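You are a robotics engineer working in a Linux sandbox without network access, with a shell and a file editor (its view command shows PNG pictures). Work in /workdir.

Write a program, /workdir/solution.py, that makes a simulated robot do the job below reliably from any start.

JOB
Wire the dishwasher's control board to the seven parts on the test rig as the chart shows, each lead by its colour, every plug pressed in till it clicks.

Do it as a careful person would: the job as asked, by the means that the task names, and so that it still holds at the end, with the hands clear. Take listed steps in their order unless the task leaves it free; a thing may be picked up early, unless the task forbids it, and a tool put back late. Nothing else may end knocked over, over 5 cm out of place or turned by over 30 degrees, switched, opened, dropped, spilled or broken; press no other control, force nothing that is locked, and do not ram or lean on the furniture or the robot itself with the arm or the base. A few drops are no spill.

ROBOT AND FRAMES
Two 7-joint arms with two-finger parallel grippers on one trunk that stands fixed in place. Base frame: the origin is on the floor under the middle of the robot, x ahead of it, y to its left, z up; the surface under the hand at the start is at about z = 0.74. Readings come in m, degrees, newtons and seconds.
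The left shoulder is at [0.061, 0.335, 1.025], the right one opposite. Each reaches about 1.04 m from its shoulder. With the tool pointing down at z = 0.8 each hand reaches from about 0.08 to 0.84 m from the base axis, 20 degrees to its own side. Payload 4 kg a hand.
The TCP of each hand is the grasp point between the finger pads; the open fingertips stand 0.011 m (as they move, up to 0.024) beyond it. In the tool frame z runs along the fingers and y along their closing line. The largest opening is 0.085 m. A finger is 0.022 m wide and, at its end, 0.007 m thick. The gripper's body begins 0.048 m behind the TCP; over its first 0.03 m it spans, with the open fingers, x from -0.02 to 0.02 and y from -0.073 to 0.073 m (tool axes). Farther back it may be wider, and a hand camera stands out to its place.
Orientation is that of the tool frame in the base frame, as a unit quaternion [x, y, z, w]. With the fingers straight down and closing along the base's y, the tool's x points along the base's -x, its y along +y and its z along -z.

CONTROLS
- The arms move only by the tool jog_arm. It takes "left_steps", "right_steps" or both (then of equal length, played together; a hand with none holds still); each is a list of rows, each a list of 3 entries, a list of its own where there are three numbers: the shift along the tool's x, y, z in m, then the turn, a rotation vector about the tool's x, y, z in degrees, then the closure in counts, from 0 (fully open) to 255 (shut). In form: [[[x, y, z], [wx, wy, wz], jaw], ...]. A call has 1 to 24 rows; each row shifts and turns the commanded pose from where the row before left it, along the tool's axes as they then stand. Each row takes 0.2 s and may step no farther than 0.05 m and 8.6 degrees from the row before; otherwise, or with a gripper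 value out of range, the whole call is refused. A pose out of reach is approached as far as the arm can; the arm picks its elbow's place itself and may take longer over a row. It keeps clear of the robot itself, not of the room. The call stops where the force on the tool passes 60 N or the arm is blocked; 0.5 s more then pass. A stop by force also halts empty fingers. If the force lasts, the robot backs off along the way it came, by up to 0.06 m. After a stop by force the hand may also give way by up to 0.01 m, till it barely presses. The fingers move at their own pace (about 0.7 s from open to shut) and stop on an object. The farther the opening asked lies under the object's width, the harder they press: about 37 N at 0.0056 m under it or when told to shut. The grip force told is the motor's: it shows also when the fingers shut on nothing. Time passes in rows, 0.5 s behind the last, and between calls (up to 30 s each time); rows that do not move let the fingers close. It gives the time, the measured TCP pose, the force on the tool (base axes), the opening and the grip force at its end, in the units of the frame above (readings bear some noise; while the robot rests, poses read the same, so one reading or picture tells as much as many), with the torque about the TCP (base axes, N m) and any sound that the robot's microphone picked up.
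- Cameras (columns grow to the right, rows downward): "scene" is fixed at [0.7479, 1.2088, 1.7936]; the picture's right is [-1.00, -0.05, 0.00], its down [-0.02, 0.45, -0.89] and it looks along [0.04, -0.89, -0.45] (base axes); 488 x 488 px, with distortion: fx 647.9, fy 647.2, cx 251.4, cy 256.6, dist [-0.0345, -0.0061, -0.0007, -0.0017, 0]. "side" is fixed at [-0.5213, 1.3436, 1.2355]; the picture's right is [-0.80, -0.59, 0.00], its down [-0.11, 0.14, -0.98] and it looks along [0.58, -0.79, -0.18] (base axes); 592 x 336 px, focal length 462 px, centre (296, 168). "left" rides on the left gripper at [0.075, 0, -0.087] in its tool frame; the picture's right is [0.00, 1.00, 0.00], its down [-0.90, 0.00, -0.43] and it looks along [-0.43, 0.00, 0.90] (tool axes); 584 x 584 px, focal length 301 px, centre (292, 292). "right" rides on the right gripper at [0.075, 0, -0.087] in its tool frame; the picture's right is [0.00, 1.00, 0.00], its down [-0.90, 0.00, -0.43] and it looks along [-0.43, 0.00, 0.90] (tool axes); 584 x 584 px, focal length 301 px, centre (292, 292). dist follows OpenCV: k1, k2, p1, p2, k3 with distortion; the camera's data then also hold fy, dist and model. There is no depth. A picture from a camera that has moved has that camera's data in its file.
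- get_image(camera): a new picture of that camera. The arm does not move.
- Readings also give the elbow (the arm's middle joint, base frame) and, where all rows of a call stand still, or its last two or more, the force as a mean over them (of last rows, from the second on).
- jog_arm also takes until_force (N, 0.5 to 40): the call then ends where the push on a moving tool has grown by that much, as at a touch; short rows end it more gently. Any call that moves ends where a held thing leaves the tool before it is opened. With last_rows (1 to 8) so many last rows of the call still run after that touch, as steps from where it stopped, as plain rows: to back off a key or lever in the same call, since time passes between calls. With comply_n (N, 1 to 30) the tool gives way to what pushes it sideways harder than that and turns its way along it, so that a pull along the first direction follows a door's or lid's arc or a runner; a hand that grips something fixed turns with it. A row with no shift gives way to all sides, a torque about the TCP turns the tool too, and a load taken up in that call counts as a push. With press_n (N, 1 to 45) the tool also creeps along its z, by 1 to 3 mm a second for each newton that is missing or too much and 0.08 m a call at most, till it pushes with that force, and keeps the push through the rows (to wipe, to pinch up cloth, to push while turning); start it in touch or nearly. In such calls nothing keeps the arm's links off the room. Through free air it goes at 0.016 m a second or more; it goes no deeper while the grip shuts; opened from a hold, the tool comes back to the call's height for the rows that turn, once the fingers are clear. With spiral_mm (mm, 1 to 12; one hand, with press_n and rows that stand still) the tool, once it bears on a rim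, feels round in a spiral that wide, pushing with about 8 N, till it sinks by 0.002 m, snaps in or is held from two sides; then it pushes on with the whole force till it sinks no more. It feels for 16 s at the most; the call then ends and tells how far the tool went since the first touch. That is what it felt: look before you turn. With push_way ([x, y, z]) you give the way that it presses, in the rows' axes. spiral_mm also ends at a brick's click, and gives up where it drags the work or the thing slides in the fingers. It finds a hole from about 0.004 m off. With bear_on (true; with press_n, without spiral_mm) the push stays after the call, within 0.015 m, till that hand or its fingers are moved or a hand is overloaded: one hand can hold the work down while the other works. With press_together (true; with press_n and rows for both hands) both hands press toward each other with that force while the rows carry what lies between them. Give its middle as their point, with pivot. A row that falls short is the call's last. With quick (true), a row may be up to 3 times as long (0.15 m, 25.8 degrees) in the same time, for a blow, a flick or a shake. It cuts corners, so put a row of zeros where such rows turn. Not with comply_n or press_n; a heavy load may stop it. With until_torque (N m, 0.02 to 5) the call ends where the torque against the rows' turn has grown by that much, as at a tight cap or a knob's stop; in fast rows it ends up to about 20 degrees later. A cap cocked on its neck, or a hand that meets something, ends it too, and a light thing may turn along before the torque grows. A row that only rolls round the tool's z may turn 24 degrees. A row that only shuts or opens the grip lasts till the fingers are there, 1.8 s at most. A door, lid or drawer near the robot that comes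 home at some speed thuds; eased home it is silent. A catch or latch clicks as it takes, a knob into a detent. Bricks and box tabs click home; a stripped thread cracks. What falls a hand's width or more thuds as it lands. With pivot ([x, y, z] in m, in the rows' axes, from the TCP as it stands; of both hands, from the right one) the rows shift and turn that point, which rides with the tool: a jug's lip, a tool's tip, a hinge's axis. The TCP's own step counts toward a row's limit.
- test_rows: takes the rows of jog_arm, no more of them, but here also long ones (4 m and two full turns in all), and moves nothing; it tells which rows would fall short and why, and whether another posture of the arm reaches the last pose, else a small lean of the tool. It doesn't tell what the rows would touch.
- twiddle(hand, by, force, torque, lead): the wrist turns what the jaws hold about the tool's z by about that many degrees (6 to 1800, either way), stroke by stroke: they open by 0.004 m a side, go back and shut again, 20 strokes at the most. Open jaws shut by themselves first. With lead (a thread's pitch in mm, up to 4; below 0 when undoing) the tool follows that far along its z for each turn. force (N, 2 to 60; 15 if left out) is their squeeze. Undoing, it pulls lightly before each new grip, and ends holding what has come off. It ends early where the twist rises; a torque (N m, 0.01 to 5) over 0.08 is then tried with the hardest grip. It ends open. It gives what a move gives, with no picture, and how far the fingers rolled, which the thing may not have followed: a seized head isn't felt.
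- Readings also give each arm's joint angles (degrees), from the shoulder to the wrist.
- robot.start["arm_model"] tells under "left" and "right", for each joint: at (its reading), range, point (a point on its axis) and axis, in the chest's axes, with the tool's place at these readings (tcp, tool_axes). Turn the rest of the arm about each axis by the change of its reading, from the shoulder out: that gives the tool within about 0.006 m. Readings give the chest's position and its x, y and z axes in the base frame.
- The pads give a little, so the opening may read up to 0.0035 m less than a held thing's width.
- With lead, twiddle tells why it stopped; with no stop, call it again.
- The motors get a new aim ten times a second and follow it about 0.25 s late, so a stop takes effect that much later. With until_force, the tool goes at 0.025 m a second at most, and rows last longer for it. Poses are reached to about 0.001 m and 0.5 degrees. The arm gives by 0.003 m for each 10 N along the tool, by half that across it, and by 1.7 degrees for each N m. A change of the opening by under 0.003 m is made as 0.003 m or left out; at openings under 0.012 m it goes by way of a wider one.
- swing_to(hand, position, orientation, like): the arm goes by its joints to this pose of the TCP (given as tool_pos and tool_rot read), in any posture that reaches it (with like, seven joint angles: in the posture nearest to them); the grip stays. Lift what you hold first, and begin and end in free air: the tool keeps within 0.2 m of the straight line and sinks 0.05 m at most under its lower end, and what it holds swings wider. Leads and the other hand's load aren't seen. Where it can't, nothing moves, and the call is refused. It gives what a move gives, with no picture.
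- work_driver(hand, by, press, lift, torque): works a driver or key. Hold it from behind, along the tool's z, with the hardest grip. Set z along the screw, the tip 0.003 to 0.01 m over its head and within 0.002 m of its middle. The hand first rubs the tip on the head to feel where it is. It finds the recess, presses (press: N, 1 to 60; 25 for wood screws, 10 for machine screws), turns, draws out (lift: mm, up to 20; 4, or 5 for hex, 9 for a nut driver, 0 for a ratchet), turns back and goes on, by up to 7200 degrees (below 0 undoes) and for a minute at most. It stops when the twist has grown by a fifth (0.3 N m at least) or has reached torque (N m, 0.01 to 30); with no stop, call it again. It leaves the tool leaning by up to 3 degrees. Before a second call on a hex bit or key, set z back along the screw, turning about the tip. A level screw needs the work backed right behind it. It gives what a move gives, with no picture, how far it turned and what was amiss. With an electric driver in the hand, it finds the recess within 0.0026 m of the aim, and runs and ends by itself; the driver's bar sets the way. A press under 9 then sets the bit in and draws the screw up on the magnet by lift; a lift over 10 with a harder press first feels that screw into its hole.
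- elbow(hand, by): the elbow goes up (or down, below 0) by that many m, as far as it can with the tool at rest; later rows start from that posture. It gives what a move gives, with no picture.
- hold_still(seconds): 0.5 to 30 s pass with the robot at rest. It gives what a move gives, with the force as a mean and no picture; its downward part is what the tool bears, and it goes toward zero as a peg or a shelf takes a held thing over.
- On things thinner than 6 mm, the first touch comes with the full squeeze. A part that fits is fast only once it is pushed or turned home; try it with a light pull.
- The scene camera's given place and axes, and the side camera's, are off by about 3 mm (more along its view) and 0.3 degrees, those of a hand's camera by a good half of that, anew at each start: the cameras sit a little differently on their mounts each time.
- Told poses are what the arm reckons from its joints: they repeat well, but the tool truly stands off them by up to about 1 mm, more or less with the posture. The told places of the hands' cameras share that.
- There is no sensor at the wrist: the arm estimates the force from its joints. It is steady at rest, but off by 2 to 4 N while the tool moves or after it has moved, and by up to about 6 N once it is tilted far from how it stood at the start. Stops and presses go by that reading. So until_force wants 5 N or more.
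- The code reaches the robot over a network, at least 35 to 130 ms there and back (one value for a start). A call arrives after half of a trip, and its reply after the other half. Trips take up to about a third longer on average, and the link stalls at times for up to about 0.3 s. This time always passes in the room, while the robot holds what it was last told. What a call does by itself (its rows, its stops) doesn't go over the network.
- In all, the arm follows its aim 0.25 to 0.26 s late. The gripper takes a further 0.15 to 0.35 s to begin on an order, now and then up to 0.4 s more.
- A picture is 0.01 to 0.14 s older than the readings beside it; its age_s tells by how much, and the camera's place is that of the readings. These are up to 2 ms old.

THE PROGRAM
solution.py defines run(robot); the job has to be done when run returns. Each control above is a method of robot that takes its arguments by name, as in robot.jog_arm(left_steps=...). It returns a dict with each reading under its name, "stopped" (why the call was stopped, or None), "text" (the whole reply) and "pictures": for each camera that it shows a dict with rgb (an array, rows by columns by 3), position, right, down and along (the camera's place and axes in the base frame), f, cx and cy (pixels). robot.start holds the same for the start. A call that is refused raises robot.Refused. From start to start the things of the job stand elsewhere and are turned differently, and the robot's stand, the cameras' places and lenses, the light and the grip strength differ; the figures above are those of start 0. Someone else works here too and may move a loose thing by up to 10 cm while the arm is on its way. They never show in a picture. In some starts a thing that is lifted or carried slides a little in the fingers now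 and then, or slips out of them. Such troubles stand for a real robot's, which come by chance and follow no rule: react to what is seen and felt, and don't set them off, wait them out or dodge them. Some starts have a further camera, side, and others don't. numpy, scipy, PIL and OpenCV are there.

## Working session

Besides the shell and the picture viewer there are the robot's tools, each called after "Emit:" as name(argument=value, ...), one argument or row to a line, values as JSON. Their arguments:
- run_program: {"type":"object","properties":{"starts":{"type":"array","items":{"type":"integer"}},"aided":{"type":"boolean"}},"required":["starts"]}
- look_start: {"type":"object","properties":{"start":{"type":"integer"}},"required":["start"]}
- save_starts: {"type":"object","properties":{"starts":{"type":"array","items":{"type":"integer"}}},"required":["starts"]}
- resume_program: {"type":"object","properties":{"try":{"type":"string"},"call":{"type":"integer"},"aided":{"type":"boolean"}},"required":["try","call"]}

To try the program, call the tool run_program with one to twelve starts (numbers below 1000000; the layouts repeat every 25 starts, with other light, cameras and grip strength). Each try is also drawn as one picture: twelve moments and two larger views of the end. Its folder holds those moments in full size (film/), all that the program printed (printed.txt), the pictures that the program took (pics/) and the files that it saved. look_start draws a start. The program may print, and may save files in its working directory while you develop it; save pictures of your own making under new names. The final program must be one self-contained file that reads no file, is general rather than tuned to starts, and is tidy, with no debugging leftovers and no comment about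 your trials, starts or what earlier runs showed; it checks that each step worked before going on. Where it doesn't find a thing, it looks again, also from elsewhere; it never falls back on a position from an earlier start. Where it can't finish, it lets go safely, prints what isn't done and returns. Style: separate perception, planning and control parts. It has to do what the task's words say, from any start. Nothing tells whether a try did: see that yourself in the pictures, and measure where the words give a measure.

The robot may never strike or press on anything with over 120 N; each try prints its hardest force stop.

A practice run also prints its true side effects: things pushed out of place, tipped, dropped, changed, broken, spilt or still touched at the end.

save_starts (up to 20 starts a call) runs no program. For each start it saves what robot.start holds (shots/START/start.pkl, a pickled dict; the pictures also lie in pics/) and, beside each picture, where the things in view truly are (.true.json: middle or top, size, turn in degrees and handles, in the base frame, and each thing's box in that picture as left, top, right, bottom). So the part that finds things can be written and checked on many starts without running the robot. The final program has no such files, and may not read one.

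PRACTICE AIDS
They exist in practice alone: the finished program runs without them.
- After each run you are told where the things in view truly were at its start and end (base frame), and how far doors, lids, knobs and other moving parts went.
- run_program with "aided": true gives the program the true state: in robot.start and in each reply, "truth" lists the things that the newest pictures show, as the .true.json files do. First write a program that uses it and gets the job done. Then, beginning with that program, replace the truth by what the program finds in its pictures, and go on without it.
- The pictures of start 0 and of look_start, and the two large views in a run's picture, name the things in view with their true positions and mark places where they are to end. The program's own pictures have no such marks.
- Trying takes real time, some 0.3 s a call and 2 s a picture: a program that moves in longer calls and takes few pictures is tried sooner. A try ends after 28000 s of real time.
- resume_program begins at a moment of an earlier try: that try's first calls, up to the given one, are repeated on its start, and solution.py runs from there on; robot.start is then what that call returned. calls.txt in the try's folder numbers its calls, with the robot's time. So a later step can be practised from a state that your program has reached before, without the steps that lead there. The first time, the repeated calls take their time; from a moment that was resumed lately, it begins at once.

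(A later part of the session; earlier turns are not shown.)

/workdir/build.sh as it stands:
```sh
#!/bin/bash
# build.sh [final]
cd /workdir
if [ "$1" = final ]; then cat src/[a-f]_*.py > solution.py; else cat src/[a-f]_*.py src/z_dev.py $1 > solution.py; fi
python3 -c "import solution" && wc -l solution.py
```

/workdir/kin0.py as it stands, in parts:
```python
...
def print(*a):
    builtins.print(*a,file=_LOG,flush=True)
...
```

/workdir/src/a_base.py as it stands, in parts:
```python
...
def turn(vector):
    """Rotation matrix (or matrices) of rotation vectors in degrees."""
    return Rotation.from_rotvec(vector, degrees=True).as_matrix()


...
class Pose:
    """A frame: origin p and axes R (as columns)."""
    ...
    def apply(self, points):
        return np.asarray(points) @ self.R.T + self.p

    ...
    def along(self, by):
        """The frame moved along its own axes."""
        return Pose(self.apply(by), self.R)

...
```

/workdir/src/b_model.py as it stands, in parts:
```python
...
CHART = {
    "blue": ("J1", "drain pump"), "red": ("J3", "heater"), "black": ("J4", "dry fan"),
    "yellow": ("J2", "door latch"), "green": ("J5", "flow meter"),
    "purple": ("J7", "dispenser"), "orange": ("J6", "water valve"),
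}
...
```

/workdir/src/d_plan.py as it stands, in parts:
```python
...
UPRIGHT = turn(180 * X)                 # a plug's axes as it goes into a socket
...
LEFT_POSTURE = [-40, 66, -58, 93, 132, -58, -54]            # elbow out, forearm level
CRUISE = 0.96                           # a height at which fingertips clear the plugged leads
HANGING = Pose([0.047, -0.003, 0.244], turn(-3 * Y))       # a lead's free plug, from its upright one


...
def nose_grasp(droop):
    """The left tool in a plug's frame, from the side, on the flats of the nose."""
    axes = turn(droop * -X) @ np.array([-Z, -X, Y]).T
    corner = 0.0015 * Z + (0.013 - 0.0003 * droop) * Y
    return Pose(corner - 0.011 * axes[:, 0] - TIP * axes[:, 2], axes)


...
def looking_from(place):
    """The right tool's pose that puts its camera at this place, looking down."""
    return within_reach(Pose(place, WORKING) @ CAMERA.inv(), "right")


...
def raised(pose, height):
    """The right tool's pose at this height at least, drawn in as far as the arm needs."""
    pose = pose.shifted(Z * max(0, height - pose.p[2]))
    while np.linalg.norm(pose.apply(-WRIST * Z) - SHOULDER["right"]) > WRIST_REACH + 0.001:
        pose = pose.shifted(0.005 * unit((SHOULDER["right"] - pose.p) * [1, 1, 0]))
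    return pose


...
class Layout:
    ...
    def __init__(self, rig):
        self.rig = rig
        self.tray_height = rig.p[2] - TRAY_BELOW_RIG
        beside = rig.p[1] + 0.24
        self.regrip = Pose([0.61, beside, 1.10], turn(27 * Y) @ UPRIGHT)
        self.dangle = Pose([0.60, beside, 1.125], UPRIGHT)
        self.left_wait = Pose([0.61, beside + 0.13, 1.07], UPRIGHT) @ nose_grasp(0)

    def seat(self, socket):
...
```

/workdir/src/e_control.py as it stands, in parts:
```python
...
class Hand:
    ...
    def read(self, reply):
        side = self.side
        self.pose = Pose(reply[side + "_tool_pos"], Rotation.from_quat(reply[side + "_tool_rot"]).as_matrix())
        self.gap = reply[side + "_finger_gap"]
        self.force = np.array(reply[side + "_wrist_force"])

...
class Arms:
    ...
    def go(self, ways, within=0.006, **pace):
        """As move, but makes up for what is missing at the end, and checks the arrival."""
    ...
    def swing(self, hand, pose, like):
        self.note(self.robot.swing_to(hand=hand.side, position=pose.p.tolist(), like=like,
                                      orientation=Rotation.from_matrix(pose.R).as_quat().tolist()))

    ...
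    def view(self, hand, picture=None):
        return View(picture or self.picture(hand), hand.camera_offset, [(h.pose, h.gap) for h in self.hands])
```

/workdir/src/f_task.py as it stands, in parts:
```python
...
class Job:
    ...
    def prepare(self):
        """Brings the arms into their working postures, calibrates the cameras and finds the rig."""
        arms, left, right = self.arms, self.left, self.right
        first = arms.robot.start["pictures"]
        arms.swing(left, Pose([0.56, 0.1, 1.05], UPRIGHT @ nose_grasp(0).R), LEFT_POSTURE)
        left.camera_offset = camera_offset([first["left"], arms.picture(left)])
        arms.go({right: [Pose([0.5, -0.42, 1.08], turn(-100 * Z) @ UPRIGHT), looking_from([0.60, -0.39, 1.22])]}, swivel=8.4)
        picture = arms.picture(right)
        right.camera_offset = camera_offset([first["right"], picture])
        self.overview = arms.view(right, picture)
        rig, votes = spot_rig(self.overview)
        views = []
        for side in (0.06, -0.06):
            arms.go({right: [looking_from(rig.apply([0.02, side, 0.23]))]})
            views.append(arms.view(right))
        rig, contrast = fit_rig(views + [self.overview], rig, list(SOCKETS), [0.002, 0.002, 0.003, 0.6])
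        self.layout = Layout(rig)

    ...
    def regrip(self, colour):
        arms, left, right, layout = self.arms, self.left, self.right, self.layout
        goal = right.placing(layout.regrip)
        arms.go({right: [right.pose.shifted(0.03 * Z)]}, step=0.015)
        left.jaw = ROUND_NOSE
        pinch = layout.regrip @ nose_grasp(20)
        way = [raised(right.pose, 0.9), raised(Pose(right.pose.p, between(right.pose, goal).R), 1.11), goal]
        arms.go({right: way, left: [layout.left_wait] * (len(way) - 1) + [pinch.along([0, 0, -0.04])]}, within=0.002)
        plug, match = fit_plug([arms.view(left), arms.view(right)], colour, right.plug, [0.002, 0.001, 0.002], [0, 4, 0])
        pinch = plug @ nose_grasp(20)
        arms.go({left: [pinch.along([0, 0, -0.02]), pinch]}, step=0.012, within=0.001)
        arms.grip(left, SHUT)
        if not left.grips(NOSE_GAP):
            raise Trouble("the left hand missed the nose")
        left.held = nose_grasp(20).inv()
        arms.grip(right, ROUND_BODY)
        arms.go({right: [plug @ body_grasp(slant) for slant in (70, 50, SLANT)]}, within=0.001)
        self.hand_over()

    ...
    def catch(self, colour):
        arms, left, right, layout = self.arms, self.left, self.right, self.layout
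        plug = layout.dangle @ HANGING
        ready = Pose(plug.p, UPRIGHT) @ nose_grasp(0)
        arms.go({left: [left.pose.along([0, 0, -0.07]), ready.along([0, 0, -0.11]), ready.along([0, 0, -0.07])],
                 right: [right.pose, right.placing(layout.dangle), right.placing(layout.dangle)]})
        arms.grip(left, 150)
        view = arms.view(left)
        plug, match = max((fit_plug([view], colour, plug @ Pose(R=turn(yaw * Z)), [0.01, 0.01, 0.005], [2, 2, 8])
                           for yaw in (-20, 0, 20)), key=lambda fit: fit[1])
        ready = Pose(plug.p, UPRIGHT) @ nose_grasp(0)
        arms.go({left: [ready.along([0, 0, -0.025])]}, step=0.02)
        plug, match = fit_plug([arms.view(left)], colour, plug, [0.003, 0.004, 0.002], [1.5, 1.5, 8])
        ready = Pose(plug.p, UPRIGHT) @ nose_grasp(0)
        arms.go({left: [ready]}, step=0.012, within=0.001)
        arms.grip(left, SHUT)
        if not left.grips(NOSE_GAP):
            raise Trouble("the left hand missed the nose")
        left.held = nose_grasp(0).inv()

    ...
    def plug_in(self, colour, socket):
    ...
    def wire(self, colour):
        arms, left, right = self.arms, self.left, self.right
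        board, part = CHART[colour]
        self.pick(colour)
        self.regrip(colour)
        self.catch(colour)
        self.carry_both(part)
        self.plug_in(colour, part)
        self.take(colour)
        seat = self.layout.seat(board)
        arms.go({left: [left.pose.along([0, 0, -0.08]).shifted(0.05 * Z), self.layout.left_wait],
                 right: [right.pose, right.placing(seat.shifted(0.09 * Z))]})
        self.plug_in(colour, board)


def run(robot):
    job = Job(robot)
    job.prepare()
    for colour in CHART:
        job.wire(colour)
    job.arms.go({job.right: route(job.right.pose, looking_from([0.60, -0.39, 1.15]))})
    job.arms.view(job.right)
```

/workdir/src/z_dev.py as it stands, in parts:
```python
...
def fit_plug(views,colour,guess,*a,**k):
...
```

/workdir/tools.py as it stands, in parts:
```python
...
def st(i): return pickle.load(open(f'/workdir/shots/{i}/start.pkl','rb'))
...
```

View /workdir/v/a.png

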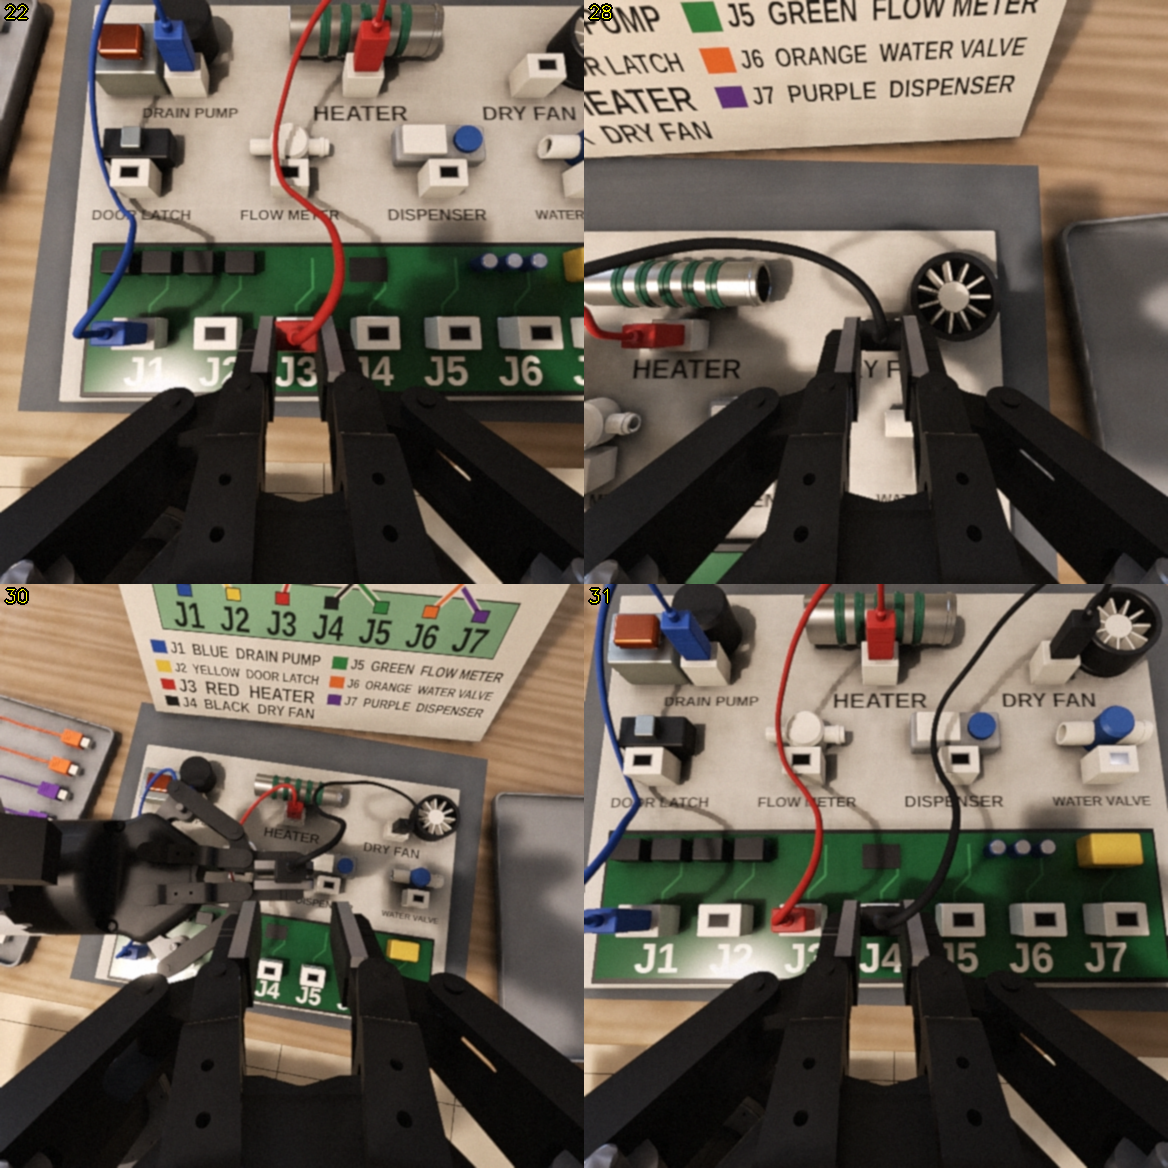

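```bash
cd /workdir && python3 - <<'E'
import re
p='src/d_plan.py'; s=open(p).read()
s=s.replace('''        self.regrip = Pose([0.61, beside, 1.10], turn(27 * Y) @ UPRIGHT)
        self.dangle = Pose([0.60, beside, 1.125], UPRIGHT)
        self.left_wait = Pose([0.61, beside + 0.13, 1.07], UPRIGHT) @ nose_grasp(0)
''','''        self.regrip = Pose([0.63, beside, 1.12], turn(27 * Y) @ UPRIGHT)
        self.dangle = Pose([0.62, beside, 1.14], turn(25 * Y) @ UPRIGHT)
''')
s=s.replace('''HANGING = Pose([0.047, -0.003, 0.244], turn(-3 * Y))       # a lead's free plug, from its upright one
''','''PARKED = Pose([0.56, 0.22, 1.07], UPRIGHT @ np.array([-Z, -X, Y]).T)    # the left tool, out of the way
HANGING = np.array([0.06, 0, -0.25])    # a lead's free plug, from the one held at the dangle pose
''')
open(p,'w').write(s)
p='src/f_task.py'; s=open(p).read()
s=s.replace("arms.swing(left, Pose([0.56, 0.1, 1.05], UPRIGHT @ nose_grasp(0).R), LEFT_POSTURE)","arms.swing(left, PARKED, LEFT_POSTURE)")
s=s.replace('''        arms.go({right: way, left: [layout.left_wait] * (len(way) - 1) + [pinch.along([0, 0, -0.04])]}, within=0.002)
''','''        arms.go({right: way}, within=0.002)
        arms.go({left: [pinch.along([0, 0, -0.14]), pinch.along([0, 0, -0.04])]})
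''')
s=s.replace('''        plug = layout.dangle @ HANGING
''','''        plug = Pose(layout.dangle.p + HANGING, UPRIGHT)
''')
s=s.replace('''        plug, match = max((fit_plug([view], colour, plug @ Pose(R=turn(yaw * Z)), [0.01, 0.01, 0.005], [2, 2, 8])
                           for yaw in (-20, 0, 20)), key=lambda fit: fit[1])
''','''        plug, match = fit_plug([view], colour, plug, [0.012, 0.01, 0.008], [3, 3, 10])
''')
s=s.replace("self.layout.left_wait]","PARKED]")
s=s.replace('''        self.plug_in(colour, board)
''','''        self.plug_in(colour, board)
        arms.go({right: [raised(right.pose, 0.9), looking_from(self.layout.rig.apply([0.03, 0, 0.27]))]})
        arms.view(right)
''')
s=s.replace('''    for colour in CHART:
        job.wire(colour)
''','''    order = list(CHART)
    if int(robot.start["right_tool_pos"][0] * 1e4) % 2:
        order = order[3:] + order[:3]
    for colour in order:
        job.wire(colour)
''')
open(p,'w').write(s)
E
./build.sh; python3 -c "
from tools import *
print([(i,int(st(i)['right_tool_pos'][0]*1e4)%2) for i in range(25)])"
```

```text
833 solution.py
[(0, 1), (1, 0), (2, 1), (3, 0), (4, 0), (5, 0), (6, 1), (7, 1), (8, 1), (9, 1), (10, 1), (11, 1), (12, 0), (13, 1), (14, 0), (15, 1), (16, 1), (17, 1), (18, 1), (19, 0), (20, 0), (21, 1), (22, 0), (23, 1), (24, 0)]
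```

Emit:
run_program(
  starts=[0,7,2,9,1,24,5,19],
  aided=true,
)

```text
start 0: the program ran to its end; ended at 415 s after 232 calls; force stops 0; side effects: tr rig is still touched; tr blue lead a is still touched; tr blue lead b is still touched; picture: runs/012_start0/film.png
truly, at the start (base frame, m): yellow harness lead middle [0.6, 0.013, 0.747]; yellow harness plug middle [0.581, -0.083, 0.75], turned -99.0 degrees; yellow harness plug middle [0.619, -0.083, 0.75], turned -88.0 degrees; blue harness lead middle [0.635, -0.754, 0.747]; blue harness plug middle [0.616, -0.658, 0.75], turned -90.0 degrees; blue harness plug middle [0.654, -0.658, 0.75], turned -92.0 degrees; green harness lead middle [0.672, 0.012, 0.747]; green harness plug middle [0.653, -0.084, 0.75], turned -93.0 degrees; green harness plug middle [0.691, -0.084, 0.75], turned -96.0 degrees; red harness lead middle [0.707, -0.753, 0.747]; red harness plug middle [0.688, -0.658, 0.75], turned -88.0 degrees; red harness plug middle [0.726, -0.658, 0.75], turned -87.0 degrees; purple harness lead middle [0.744, 0.012, 0.747]; purple harness plug middle [0.725, -0.084, 0.75], turned -99.0 degrees; purple harness plug middle [0.763, -0.084, 0.75], turned -88.0 degrees; black harness lead middle [0.779, -0.754, 0.747]
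truly, at the end (base frame, m): yellow harness lead middle [0.575, -0.292, 0.775]; yellow harness plug middle [0.668, -0.243, 0.782], turned -180.0 degrees; yellow harness plug middle [0.487, -0.285, 0.666], turned 104.0 degrees; blue harness lead middle [0.734, -0.199, 0.893]; blue harness plug middle [0.755, -0.262, 0.79], turned -2.0 degrees; blue harness plug middle [0.662, -0.166, 0.932], turned -180.0 degrees; green harness lead middle [0.638, -0.422, 0.823]; green harness plug middle [0.57, -0.439, 0.788], turned 0.0 degrees; red harness lead middle [0.707, -0.753, 0.747]; red harness plug middle [0.726, -0.658, 0.75], turned -91.0 degrees; purple harness lead middle [0.636, -0.514, 0.815]; purple harness plug middle [0.57, -0.531, 0.788], turned -1.0 degrees; black harness lead middle [0.779, -0.754, 0.747]; black harness plug middle [0.76, -0.658, 0.75], turned -92.0 degrees; black harness plug middle [0.798, -0.658, 0.75], turned -99.0 degrees; orange harness lead middle [0.627, -0.521, 0.865]
17, in g
    try: return f(self,*a,**k)
                ~^^^^^^^^^^^^^
  File "solution.py", line 719, in plug_in
    raise Trouble(f"no click at {socket}")
<run_path>.Trouble: no click at drain pump

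start 7: the program ran to its end; ended at 220 s after 113 calls; force stops 0; side effects: tr green lead b is still touched; picture: runs/012_start7/film.png
truly, at the start (base frame, m): yellow harness lead middle [0.599, -0.007, 0.747]; yellow harness plug middle [0.58, -0.103, 0.75], turned -98.0 degrees; yellow harness plug middle [0.618, -0.103, 0.75], turned -89.0 degrees; blue harness lead middle [0.624, -0.772, 0.747]; blue harness plug middle [0.618, -0.675, 0.75], turned -97.0 degrees; blue harness plug middle [0.655, -0.68, 0.75], turned -99.0 degrees; green harness lead middle [0.671, -0.007, 0.747]; green harness plug middle [0.652, -0.103, 0.75], turned -92.0 degrees; green harness plug middle [0.69, -0.103, 0.75], turned -96.0 degrees; red harness lead middle [0.695, -0.782, 0.747]; red harness plug middle [0.689, -0.684, 0.75], turned -96.0 degrees; red harness plug middle [0.727, -0.689, 0.75], turned -95.0 degrees; purple harness lead middle [0.743, -0.007, 0.747]; purple harness plug middle [0.724, -0.103, 0.75], turned -98.0 degrees; purple harness plug middle [0.762, -0.103, 0.75], turned -89.0 degrees; black harness lead middle [0.767, -0.791, 0.747]
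truly, at the end (base frame, m): yellow harness lead middle [0.613, -0.297, 0.792]; yellow harness plug middle [0.683, -0.227, 0.783], turned 178.0 degrees; yellow harness plug middle [0.511, -0.272, 0.749], turned 78.0 degrees; blue harness lead middle [0.624, -0.772, 0.747]; blue harness plug middle [0.618, -0.675, 0.75], turned -97.0 degrees; blue harness plug middle [0.655, -0.68, 0.75], turned -99.0 degrees; green harness lead middle [0.657, -0.396, 0.815]; green harness plug middle [0.68, -0.326, 0.782], turned 178.0 degrees; green harness plug middle [0.586, -0.411, 0.797], turned -4.0 degrees; red harness lead middle [0.695, -0.782, 0.747]; red harness plug middle [0.689, -0.684, 0.75], turned -96.0 degrees; red harness plug middle [0.727, -0.689, 0.75], turned -95.0 degrees; purple harness lead middle [0.743, -0.007, 0.747]; purple harness plug middle [0.724, -0.103, 0.75], turned -39.0 degrees; purple harness plug middle [0.762, -0.103, 0.75], turned -36.0 degrees; black harness lead middle [0.767, -0.791, 0.747]
, line 817, in g
    try: return f(self,*a,**k)
                ~^^^^^^^^^^^^^
  File "solution.py", line 719, in plug_in
    raise Trouble(f"no click at {socket}")
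<run_path>.Trouble: no click at J5

start 2: the program ran to its end; ended at 558 s after 318 calls; force stops 0; side effects: none; picture: runs/012_start2/film.png
truly, at the start (base frame, m): yellow harness lead middle [0.591, -0.009, 0.747]; yellow harness plug middle [0.574, -0.105, 0.75], turned -97.0 degrees; yellow harness plug middle [0.612, -0.104, 0.75], turned -87.0 degrees; blue harness lead middle [0.636, -0.748, 0.747]; blue harness plug middle [0.615, -0.652, 0.75], turned -89.0 degrees; blue harness plug middle [0.653, -0.652, 0.75], turned -90.0 degrees; green harness lead middle [0.663, -0.007, 0.747]; green harness plug middle [0.646, -0.104, 0.75], turned -91.0 degrees; green harness plug middle [0.684, -0.103, 0.75], turned -94.0 degrees; red harness lead middle [0.707, -0.746, 0.747]; red harness plug middle [0.687, -0.651, 0.75], turned -87.0 degrees; red harness plug middle [0.725, -0.65, 0.75], turned -86.0 degrees; purple harness lead middle [0.735, -0.005, 0.747]; purple harness plug middle [0.718, -0.102, 0.75], turned -97.0 degrees; purple harness plug middle [0.756, -0.101, 0.75], turned -87.0 degrees; black harness lead middle [0.78, -0.745, 0.747]
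truly, at the end (base frame, m): yellow harness lead middle [0.664, -0.274, 0.811]; yellow harness plug middle [0.705, -0.216, 0.782], turned 180.0 degrees; yellow harness plug middle [0.603, -0.27, 0.788], turned 0.0 degrees; blue harness lead middle [0.704, -0.22, 0.802]; blue harness plug middle [0.779, -0.249, 0.782], turned 0.0 degrees; blue harness plug middle [0.605, -0.225, 0.788], turned 178.0 degrees; green harness lead middle [0.66, -0.387, 0.814]; green harness plug middle [0.701, -0.316, 0.782], turned 178.0 degrees; green harness plug middle [0.598, -0.408, 0.788], turned 0.0 degrees; red harness lead middle [0.703, -0.325, 0.807]; red harness plug middle [0.775, -0.369, 0.782], turned -1.0 degrees; red harness plug middle [0.601, -0.316, 0.788], turned 178.0 degrees; purple harness lead middle [0.662, -0.484, 0.815]; purple harness plug middle [0.698, -0.416, 0.782], turned 179.0 degrees; purple harness plug middle [0.595, -0.5, 0.788], turned 0.0 degrees; black harness lead middle [0.78, -0.745, 0.747]
ry: return f(self,*a,**k)
                ~^^^^^^^^^^^^^
  File "solution.py", line 662, in regrip
    raise Trouble("the left hand missed the nose")
<run_path>.Trouble: the left hand missed the nose

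start 9: the program ran to its end; ended at 621 s after 363 calls; force stops 0; side effects: none; picture: runs/012_start9/film.png
truly, at the start (base frame, m): yellow harness lead middle [0.599, -0.007, 0.747]; yellow harness plug middle [0.58, -0.103, 0.75], turned -98.0 degrees; yellow harness plug middle [0.618, -0.103, 0.75], turned -89.0 degrees; blue harness lead middle [0.63, -0.762, 0.747]; blue harness plug middle [0.614, -0.666, 0.75], turned -91.0 degrees; blue harness plug middle [0.652, -0.667, 0.75], turned -93.0 degrees; green harness lead middle [0.671, -0.007, 0.747]; green harness plug middle [0.652, -0.103, 0.75], turned -92.0 degrees; green harness plug middle [0.69, -0.103, 0.75], turned -96.0 degrees; red harness lead middle [0.702, -0.764, 0.747]; red harness plug middle [0.686, -0.668, 0.75], turned -90.0 degrees; red harness plug middle [0.724, -0.669, 0.75], turned -89.0 degrees; purple harness lead middle [0.743, -0.007, 0.747]; purple harness plug middle [0.724, -0.103, 0.75], turned -98.0 degrees; purple harness plug middle [0.762, -0.103, 0.75], turned -89.0 degrees; black harness lead middle [0.774, -0.766, 0.747]
truly, at the end (base frame, m): yellow harness lead middle [0.577, -0.281, 0.775]; yellow harness plug middle [0.671, -0.234, 0.782], turned -180.0 degrees; yellow harness plug middle [0.487, -0.273, 0.67], turned 107.0 degrees; blue harness lead middle [0.671, -0.238, 0.802]; blue harness plug middle [0.747, -0.262, 0.782], turned 2.0 degrees; blue harness plug middle [0.572, -0.247, 0.788], turned -178.0 degrees; green harness lead middle [0.641, -0.407, 0.812]; green harness plug middle [0.673, -0.334, 0.782], turned -177.0 degrees; green harness plug middle [0.575, -0.431, 0.788], turned 3.0 degrees; red harness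 lead middle [0.674, -0.343, 0.805]; red harness plug middle [0.749, -0.382, 0.782], turned 2.0 degrees; red harness plug middle [0.573, -0.339, 0.788], turned -179.0 degrees; purple harness lead middle [0.643, -0.506, 0.814]; purple harness plug middle [0.675, -0.434, 0.782], turned -179.0 degrees; purple harness plug middle [0.577, -0.523, 0.788], turned 2.0 degrees; black harness lead middle [0.678, -0.43, 0.808]

start 1: the program ran to its end; ended at 672 s after 377 calls; force stops 0; side effects: none; picture: runs/012_start1/film.png
truly, at the start (base frame, m): yellow harness lead middle [0.607, 0.036, 0.747]; yellow harness plug middle [0.575, -0.056, 0.75], turned -106.0 degrees; yellow harness plug middle [0.613, -0.062, 0.75], turned -96.0 degrees; blue harness lead middle [0.645, -0.782, 0.747]; blue harness plug middle [0.613, -0.69, 0.75], turned -82.0 degrees; blue harness plug middle [0.651, -0.685, 0.75], turned -84.0 degrees; green harness lead middle [0.678, 0.026, 0.747]; green harness plug middle [0.647, -0.066, 0.75], turned -101.0 degrees; green harness plug middle [0.684, -0.071, 0.75], turned -103.0 degrees; red harness lead middle [0.716, -0.773, 0.747]; red harness plug middle [0.685, -0.681, 0.75], turned -81.0 degrees; red harness plug middle [0.722, -0.676, 0.75], turned -80.0 degrees; purple harness lead middle [0.749, 0.017, 0.747]; purple harness plug middle [0.718, -0.076, 0.75], turned -106.0 degrees; purple harness plug middle [0.756, -0.081, 0.75], turned -96.0 degrees; black harness lead middle [0.787, -0.764, 0.747]
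truly, at the end (base frame, m): yellow harness lead middle [0.597, -0.277, 0.783]; yellow harness plug middle [0.693, -0.23, 0.782], turned -179.0 degrees; yellow harness plug middle [0.491, -0.267, 0.693], turned 93.0 degrees; blue harness lead middle [0.692, -0.233, 0.802]; blue harness plug middle [0.769, -0.258, 0.782], turned 4.0 degrees; blue harness plug middle [0.594, -0.244, 0.788], turned -177.0 degrees; green harness lead middle [0.665, -0.407, 0.818]; green harness plug middle [0.696, -0.33, 0.782], turned -177.0 degrees; green harness plug middle [0.598, -0.428, 0.788], turned 3.0 degrees; red harness lead middle [0.697, -0.339, 0.804]; red harness plug middle [0.772, -0.378, 0.782], turned 4.0 degrees; red harness plug middle [0.596, -0.336, 0.788], turned -177.0 degrees; purple harness lead middle [0.667, -0.504, 0.815]; purple harness plug middle [0.699, -0.43, 0.782], turned -179.0 degrees; purple harness plug middle [0.601, -0.52, 0.788], turned 2.0 degrees; black harness lead middle [0.7, -0.426, 0.806]

start 24: the program ran to its end; ended at 128 s after 71 calls; force stops 0; side effects: none; picture: runs/012_start24/film.png
truly, at the start (base frame, m): yellow harness lead middle [0.594, -0.068, 0.747]; yellow harness plug middle [0.576, -0.164, 0.75], turned -98.0 degrees; yellow harness plug middle [0.614, -0.164, 0.75], turned -88.0 degrees; blue harness lead middle [0.632, -0.825, 0.747]; blue harness plug middle [0.613, -0.729, 0.75], turned -90.0 degrees; blue harness plug middle [0.651, -0.729, 0.75], turned -92.0 degrees; green harness lead middle [0.666, -0.068, 0.747]; green harness plug middle [0.648, -0.164, 0.75], turned -92.0 degrees; green harness plug middle [0.686, -0.163, 0.75], turned -95.0 degrees; red harness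 lead middle [0.703, -0.825, 0.747]; red harness plug middle [0.685, -0.729, 0.75], turned -88.0 degrees; red harness plug middle [0.723, -0.729, 0.75], turned -88.0 degrees; purple harness lead middle [0.738, -0.067, 0.747]; purple harness plug middle [0.72, -0.163, 0.75], turned -98.0 degrees; purple harness plug middle [0.758, -0.163, 0.75], turned -88.0 degrees; black harness lead middle [0.776, -0.825, 0.747]
truly, at the end (base frame, m): yellow harness lead middle [0.594, -0.068, 0.747]; yellow harness plug middle [0.576, -0.164, 0.75], turned -98.0 degrees; yellow harness plug middle [0.614, -0.164, 0.75], turned -88.0 degrees; blue harness lead middle [0.68, -0.299, 0.802]; blue harness plug middle [0.756, -0.325, 0.782], turned 0.0 degrees; blue harness plug middle [0.581, -0.305, 0.788], turned 179.0 degrees; green harness lead middle [0.666, -0.068, 0.747]; green harness plug middle [0.648, -0.164, 0.75], turned -92.0 degrees; green harness plug middle [0.686, -0.163, 0.75], turned -95.0 degrees; red harness lead middle [0.686, -0.818, 0.747]; red harness plug middle [0.674, -0.719, 0.75], turned -99.0 degrees; red harness plug middle [0.722, -0.729, 0.75], turned -98.0 degrees; purple harness lead middle [0.738, -0.067, 0.747]; purple harness plug middle [0.72, -0.163, 0.75], turned -98.0 degrees; purple harness plug middle [0.758, -0.163, 0.75], turned -88.0 degrees; black harness lead middle [0.776, -0.825, 0.747]
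f"an arm did not arrive ({self.reply['stopped']})")
<run_path>.Trouble: an arm did not arrive (stopped in row 5 (right hand): the held thing left the tool; the commanded pose is now the measured one)

start 5: the program ran to its end; ended at 128 s after 74 calls; force stops 0; side effects: tr red lead a is still touched; picture: runs/012_start5/film.png
truly, at the start (base frame, m): yellow harness lead middle [0.595, 0.001, 0.747]; yellow harness plug middle [0.581, -0.096, 0.75], turned -96.0 degrees; yellow harness plug middle [0.619, -0.094, 0.75], turned -86.0 degrees; blue harness lead middle [0.641, -0.757, 0.747]; blue harness plug middle [0.616, -0.662, 0.75], turned -86.0 degrees; blue harness plug middle [0.654, -0.66, 0.75], turned -88.0 degrees; green harness lead middle [0.667, 0.004, 0.747]; green harness plug middle [0.653, -0.093, 0.75], turned -90.0 degrees; green harness plug middle [0.691, -0.091, 0.75], turned -93.0 degrees; red harness lead middle [0.712, -0.753, 0.747]; purple harness lead middle [0.739, 0.007, 0.747]; purple harness plug middle [0.725, -0.09, 0.75], turned -96.0 degrees; purple harness plug middle [0.763, -0.088, 0.75], turned -86.0 degrees; black harness lead middle [0.785, -0.749, 0.747]; orange harness lead middle [0.811, 0.01, 0.747]; orange harness plug middle [0.797, -0.087, 0.75], turned -96.0 degrees
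truly, at the end (base frame, m): yellow harness lead middle [0.595, 0.001, 0.747]; yellow harness plug middle [0.581, -0.096, 0.75], turned -96.0 degrees; yellow harness plug middle [0.619, -0.094, 0.75], turned -86.0 degrees; blue harness lead middle [0.697, -0.212, 0.802]; blue harness plug middle [0.773, -0.237, 0.782], turned 0.0 degrees; blue harness plug middle [0.598, -0.22, 0.788], turned 180.0 degrees; green harness lead middle [0.667, 0.004, 0.747]; green harness plug middle [0.653, -0.093, 0.75], turned -90.0 degrees; green harness plug middle [0.691, -0.091, 0.75], turned -93.0 degrees; red harness lead middle [0.69, -0.128, 1.034]; red harness plug middle [0.634, -0.118, 1.124], turned 0.0 degrees; red harness plug middle [0.694, -0.108, 0.871], turned -160.0 degrees; purple harness lead middle [0.739, 0.007, 0.747]; purple harness plug middle [0.725, -0.09, 0.75], turned -96.0 degrees; purple harness plug middle [0.763, -0.088, 0.75], turned -86.0 degrees; black harness lead middle [0.785, -0.749, 0.747]
^^^^^^^^^^^^^^^^^^^^^^^^^^^^^^^^^^^^^^^^^^
  File "solution.py", line 566, in go
    raise Trouble(f"an arm did not arrive ({self.reply['stopped']})")
<run_path>.Trouble: an arm did not arrive (None)

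start 19: the program ran to its end; ended at 239 s after 141 calls; force stops 0; side effects: tr black lead a is still touched; tr black lead b is still touched; picture: runs/012_start19/film.png
truly, at the start (base frame, m): yellow harness lead middle [0.592, -0.006, 0.747]; yellow harness plug middle [0.582, -0.103, 0.75], turned -93.0 degrees; yellow harness plug middle [0.62, -0.099, 0.75], turned -83.0 degrees; blue harness lead middle [0.634, -0.789, 0.747]; blue harness plug middle [0.617, -0.693, 0.75], turned -91.0 degrees; blue harness plug middle [0.655, -0.694, 0.75], turned -93.0 degrees; green harness lead middle [0.664, 0.001, 0.747]; green harness plug middle [0.654, -0.096, 0.75], turned -88.0 degrees; green harness plug middle [0.692, -0.093, 0.75], turned -91.0 degrees; red harness lead middle [0.706, -0.79, 0.747]; red harness plug middle [0.689, -0.694, 0.75], turned -89.0 degrees; red harness plug middle [0.727, -0.695, 0.75], turned -88.0 degrees; purple harness lead middle [0.736, 0.007, 0.747]; purple harness plug middle [0.725, -0.09, 0.75], turned -93.0 degrees; purple harness plug middle [0.763, -0.087, 0.75], turned -83.0 degrees; black harness lead middle [0.778, -0.792, 0.747]
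truly, at the end (base frame, m): yellow harness lead middle [0.592, -0.006, 0.747]; yellow harness plug middle [0.582, -0.103, 0.75], turned -93.0 degrees; yellow harness plug middle [0.62, -0.099, 0.75], turned -83.0 degrees; blue harness lead middle [0.678, -0.251, 0.802]; blue harness plug middle [0.754, -0.279, 0.782], turned -1.0 degrees; blue harness plug middle [0.58, -0.256, 0.788], turned 179.0 degrees; green harness lead middle [0.664, 0.001, 0.747]; green harness plug middle [0.654, -0.096, 0.75], turned -88.0 degrees; green harness plug middle [0.692, -0.093, 0.75], turned -91.0 degrees; red harness lead middle [0.675, -0.357, 0.805]; red harness plug middle [0.751, -0.399, 0.782], turned 1.0 degrees; red harness plug middle [0.577, -0.349, 0.788], turned 179.0 degrees; purple harness lead middle [0.736, 0.007, 0.747]; purple harness plug middle [0.725, -0.09, 0.75], turned -93.0 degrees; purple harness plug middle [0.763, -0.087, 0.75], turned -83.0 degrees; black harness lead middle [0.679, -0.159, 1.063]
try: return f(self,*a,**k)
                ~^^^^^^^^^^^^^
  File "solution.py", line 693, in catch
    raise Trouble("the left hand missed the nose")
<run_path>.Trouble: the left hand missed the nose
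```

```bash
cd /workdir
for s in 0 7 2 9 1 24 5 19; do echo "--- $s"; grep -E "^== plug_in|press_n|TROUBLE" runs/012_start$s/log.txt | sed -E 's/fl \[[^]]*\]//; s/the right tool went since the first touch://; s/ wall [0-9]+//; s/\{.press_n.: //; s/ +/ /g' | cut -c1-190 | awk '/^==/{printf "%s %s %s: ",$3,$4,$5; next}{print}' | sed -E 's/stay r 255//; s/.spiral_mm.: 4\}//; s/ t [0-9.]+ c/ c/; s/plug \[[^]]*\]//' ; done
```

```text
--- 0
yellow door latch:   35,  gap 0.0168 fr [ 3.1 1.2 10.1]  c 35 [-0.0002, 0.0, -0.0022]
  45} gap 0.0173 fr [-9. -0.6 42.9]  c 36 heard: snap
yellow J2 t:   35,  gap 0.0168 fr [2.5 1.8 2.1]  c 54 [-0.0008, 0.0005, -0.0073] | heard: snap | stopped in row 6 (right hand): it sank and bear
green flow meter:   35,  gap 0.0168 fr [ 2.1 1.7 -0.3]  c 88 [-0.0028, -0.0008, -0.0095] | heard: snap | stopped in row 6 (right hand): it sank and be
green J5 t:   35,  gap 0.0168 fr [1.4 2.6 4. ]  c 103 [-0.0034, -0.0058, -0.0105] | heard: snap | stopped in row 6 (right hand): it sank and bea
purple dispenser t:   35,  gap 0.0168 fr [-0.2 0.5 5. ]  c 135 [-0.0029, -0.0036, -0.01] | heard: snap | stopped in row 6 (right hand): it sank and bea
purple J7 t:   35,  gap 0.0168 fr [0.9 1.4 3. ]  c 151 [-0.0016, -0.0057, -0.0105] | heard: snap | stopped in row 6 (right hand): it sank and be
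orange water valve:   35,  gap 0.0168 fr [-1.3 0.7 4.2]  c 183 [-0.0017, -0.0038, -0.0103] | heard: snap | stopped in row 6 (right hand): it sank and b
orange J6 t:   35,  gap 0.0168 fr [0.6 0.9 5.5]  c 197 [-0.003, -0.0062, -0.0101] | heard: snap | stopped in row 6 (right hand): it sank and bea
blue drain pump:   35,  gap 0.0168 fr [-1.5 -0.3 9. ]  c 228 [-0.001, 0.009, -0.0001]
  45} gap 0.0173 fr [-8.2 -2.3 40.6]  c 229 
!! TROUBLE plug_in no click at drain pump
--- 7
yellow door latch:   35,  gap 0.0168 fr [-1.6 2. 1. ]  c 36 [-0.0003, 0.0003, -0.0079] | heard: snap | stopped in row 6 (right hand): it sank and bears
yellow J2 t:   35,  gap 0.0168 fr [2.5 1.3 7.4]  c 51 [-0.0002, -0.001, -0.0025]
  45} gap 0.0168 fr [-6.9 -0.2 37.4]  c 52 heard: snap
green flow meter:   35,  gap 0.0168 fr [-0.4 -0.1 9.1]  c 90 [-0.0002, 0.0001, -0.0023]
  45} gap 0.0168 fr [-12. -1.2 41.4]  c 91 heard: snap
green J5 t:   35,  gap 0.0168 fr [-0.6 2.4 8.3]  c 109 [-0.0003, 0.0006, -0.0001]
  45} gap 0.0168 fr [-2.9 -0.3 32.8]  c 110 
!! TROUBLE plug_in no click at J5
--- 2
yellow door latch:   35,  gap 0.0167 fr [-4.7 0.7 2.1]  c 36 [-0.001, 0.0012, -0.0094] | heard: snap | stopped in row 6 (right hand): it sank and bears
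yellow J2 t:   35,  gap 0.0167 fr [1.4 1.5 8. ]  c 52 [-0.0006, 0.0006, -0.0029]
  45} gap 0.0167 fr [-11.1 0.7 41. ]  c 53 heard: snap
green flow meter:   35,  gap 0.0167 fr [-0.3 3.5 0.7]  c 88 [-0.0018, 0.0002, -0.0086] | heard: snap | stopped in row 6 (right hand): it sank and bea
green J5 t:   35,  gap 0.0167 fr [-3.9 1.8 2.5]  c 102 [-0.0007, 0.0003, -0.0089] | heard: snap | stopped in row 6 (right hand): it sank and be
purple dispenser t:   35,  gap 0.0167 fr [-1.3 0.3 2.6]  c 133 [-0.0006, 0.0009, -0.0101] | heard: snap | stopped in row 6 (right hand): it sank and be
purple J7 t:   35,  gap 0.0167 fr [-5.1 4.7 9.5]  c 148 [-0.0015, -0.0002, -0.0053]
  45} gap 0.0172 fr [-15.6 9.6 44.1]  c 149 heard: snap
orange water valve:   35,  gap 0.0167 fr [0.5 2.9 4.6]  c 185 [-0.0008, 0.0002, -0.0027]
  45} gap 0.0167 fr [-16.3 8.5 41.9]  c 186 heard: snap
orange J6 t:   35,  gap 0.0167 fr [-0.6 1.7 2.6]  c 204 [-0.0009, 0.0006, -0.0075] | heard: snap | stopped in row 6 (right hand): it sank and be
blue drain pump:   35,  gap 0.0167 fr [-5.4 1.8 -0.1]  c 237 [-0.0016, 0.0002, -0.0096] | heard: snap | stopped in row 6 (right hand): it sank and bea
blue J1 t:   35,  gap 0.0167 fr [-1.5 2.3 -1.1]  c 251 [-0.0001, -0.0001, -0.0059] | heard: snap | stopped in row 6 (right hand): it sank and 
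red heater t:   35,  gap 0.0167 fr [4.4 5.3 7.6]  c 283 [-0.0019, 0.0, -0.0025]
  45} gap 0.0167 fr [-9.8 5.4 38.7]  c 284 heard: snap
red J3 t:   35,  gap 0.0167 fr [-0.8 2.8 -1.1]  c 303 [-0.0006, 0.0008, -0.0085] | heard: snap | stopped in row 6 (right hand): it sank and b
!! TROUBLE regrip the left hand missed the nose
--- 9
yellow door latch:   35,  gap 0.0168 fr [ 0.6 -0.8 5.8]  c 36 [0.0, 0.0007, -0.002]
  45} gap 0.0168 fr [-9.5 -2.9 39.2]  c 37 heard: snap
yellow J2 t:   35,  gap 0.0168 fr [10.1 1.3 4.9]  c 56 [-0.0018, -0.001, -0.0026]
  45} gap 0.0171 fr [ 1.8 1.3 40.9]  c 57 heard: snap
green flow meter:   35,  gap 0.0168 fr [ 0.3 3.3 11.2]  c 92 [-0.0003, -0.0009, -0.0024]
  45} gap 0.0168 fr [-12. 2.1 41.7]  c 93 heard: snap
green J5 t:   35,  gap 0.0168 fr [-2.2 1.5 3.7]  c 110 [-0.0027, -0.0011, -0.0095] | heard: snap | stopped in row 6 (right hand): it sank and be
purple dispenser t:   35,  gap 0.0168 fr [-1.7 1.8 3.7]  c 143 [-0.0025, -0.0014, -0.0093] | heard: snap | stopped in row 6 (right hand): it sank and be
purple J7 t:   35,  gap 0.0168 fr [-2.1 0.8 1. ]  c 158 [-0.0013, -0.0026, -0.0103] | heard: snap | stopped in row 6 (right hand): it sank and be
orange water valve:   35,  gap 0.0168 fr [-1.8 3.1 4.8]  c 189 [-0.0003, -0.0006, -0.008] | heard: snap | stopped in row 6 (right hand): it sank and be
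orange J6 t:   35,  gap 0.0168 fr [-2.2 0.6 3.5]  c 204 [-0.0031, -0.0018, -0.0104] | heard: snap | stopped in row 6 (right hand): it sank and b
blue drain pump:   35,  gap 0.0168 fr [-3.4 0.6 3.1]  c 243 [-0.0026, 0.0002, -0.0106] | heard: snap | stopped in row 6 (right hand): it sank and be
blue J1 t:   35,  gap 0.0168 fr [-1.1 1.2 1.6]  c 257 [-0.0022, -0.0024, -0.0098] | heard: snap | stopped in row 6 (right hand): it sank and b
red heater t:   35,  gap 0.0168 fr [-1.9 1.3 3.2]  c 291 [-0.003, -0.0008, -0.01] | heard: snap | stopped in row 6 (right hand): it sank and bear
red J3 t:   35,  gap 0.0168 fr [-1.7 2.8 4.1]  c 305 [-0.0017, -0.0014, -0.01] | heard: snap | stopped in row 6 (right hand): it sank and bea
black dry fan:   35,  gap 0.0168 fr [-1.7 1. 4.7]  c 338 [-0.004, -0.0011, -0.0052] | stopped in row 6 (right hand): it sank and bears again, or i
  45} gap 0.0168 fr [-14.8 5.5 38.5]  c 339 heard: snap
black J4 t:   35,  gap 0.0168 fr [-2.7 2.1 4.7]  c 357 [-0.0023, -0.0027, -0.0103] | heard: snap | stopped in row 6 (right hand): it sank and b
--- 1
blue drain pump:   35,  gap 0.0168 fr [-1.8 2.4 8.5]  c 40 [-0.0016, -0.0023, -0.0028]
  45} gap 0.0168 fr [-16.5 0.7 40. ]  c 41 heard: snap
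blue J1 t:   35,  gap 0.0168 fr [ 0.3 1.2 -1.5]  c 60 [-0.0006, -0.0004, -0.0065] | heard: snap | stopped in row 6 (right hand): it sank and b
red heater t:   35,  gap 0.0168 fr [-1.1 -0.1 0.3]  c 96 [-0.0019, -0.0003, -0.0089] | heard: snap | stopped in row 6 (right hand): it sank and b
red J3 t:   35,  gap 0.0168 fr [-1.1 -0.6 9.2]  c 113 [0.0, -0.0006, -0.0021]
  45} gap 0.0168 fr [-11.3 -1.6 44.8]  c 114 heard: snap
black dry fan:   35,  gap 0.0172 fr [ 1.2 -0.2 -0.5]  c 149 [-0.0024, -0.0005, -0.0098] | heard: snap | stopped in row 6 (right hand): it sank and
black J4 t:   35,  gap 0.0168 fr [7.8 2.8 2.3]  c 165 [-0.0009, -0.0008, -0.0025]
  45} gap 0.0168 fr [-2.2 2.7 38.2]  c 166 heard: snap
yellow door latch:   35,  gap 0.0168 fr [ 0.1 -1. 0. ]  c 205 [-0.0032, 0.0, -0.0114] | heard: snap | stopped in row 6 (right hand): it sank and bears
yellow J2 t:   35,  gap 0.0168 fr [0.7 2.2 1. ]  c 219 [-0.0004, -0.0006, -0.0082] | heard: snap | stopped in row 6 (right hand): it sank and bea
green flow meter:   35,  gap 0.0168 fr [6.5 3.5 4.1]  c 253 [-0.0016, -0.002, -0.0025]
  45} gap 0.0168 fr [-10.3 1.2 41.8]  c 254 heard: snap
green J5 t:   35,  gap 0.0168 fr [-0.4 1.7 1.1]  c 271 [-0.0007, -0.0007, -0.0085] | heard: snap | stopped in row 6 (right hand): it sank and b
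purple dispenser t:   35,  gap 0.0168 fr [-0.3 -0.1 2.1]  c 303 [-0.0009, 0.0001, -0.008] | heard: snap | stopped in row 6 (right hand): it sank and bea
purple J7 t:   35,  gap 0.0168 fr [-0.6 2. 1. ]  c 321 [-0.0009, 0.0001, -0.0092] | heard: snap | stopped in row 6 (right hand): it sank and bear
orange water valve:   35,  gap 0.0168 fr [1.6 3. 7. ]  c 353 [-0.0016, -0.0009, -0.0017]
  45} gap 0.0172 fr [-12. 6.2 40.4]  c 354 heard: snap
orange J6 t:   35,  gap 0.0168 fr [ 2.3 -0.3 -1.2]  c 371 [-0.0008, 0.0001, -0.0075] | heard: snap | stopped in row 6 (right hand): it sank and 
--- 24
blue drain pump:   35,  gap 0.0168 fr [-0.5 2.2 11.3]  c 41 [-0.002, -0.0018, -0.0017]
  45} gap 0.0168 fr [-12.7 2.7 40.5]  c 42 heard: snap
blue J1 t:   35,  gap 0.0168 fr [1.3 1.4 3.3]  c 60 [-0.0003, 0.0003, -0.007] | heard: snap | stopped in row 6 (right hand): it sank and bears
!! TROUBLE regrip an arm did not arrive (stopped in row 5 (right hand): the held thing left the tool; the commanded pose is now the measured one)
--- 5
blue drain pump:   35,  gap 0.0168 fr [-2.2 -0.1 3.9]  c 39 [-0.0022, -0.0004, -0.0095] | heard: snap | stopped in row 6 (right hand): it sank and be
blue J1 t:   35,  gap 0.0168 fr [-0.4 0.7 0.2]  c 53 [-0.0001, -0.0003, -0.0079] | heard: snap | stopped in row 6 (right hand): it sank and bea
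!! TROUBLE regrip an arm did not arrive (None)
--- 19
blue drain pump:   35,  gap 0.0167 fr [0.5 1.3 3.7]  c 39 [-0.001, 0.0004, -0.0082] | heard: snap | stopped in row 6 (right hand): it sank and bears 
blue J1 t:   35,  gap 0.0167 fr [1.2 2. 2.2]  c 53 [-0.0006, -0.0004, -0.0079] | heard: snap | stopped in row 6 (right hand): it sank and bears
red heater t:   35,  gap 0.0167 fr [5. 1.9 6.9]  c 90 [-0.0004, -0.0004, -0.0026]
  45} gap 0.0167 fr [-10. 2.5 39.6]  c 91 heard: snap
red J3 t:   35,  gap 0.0167 fr [1. 0.7 3.7]  c 109 [-0.0027, -0.0013, -0.0096] | heard: snap | stopped in row 6 (right hand): it sank and bea
!! TROUBLE catch the left hand missed the nose
```

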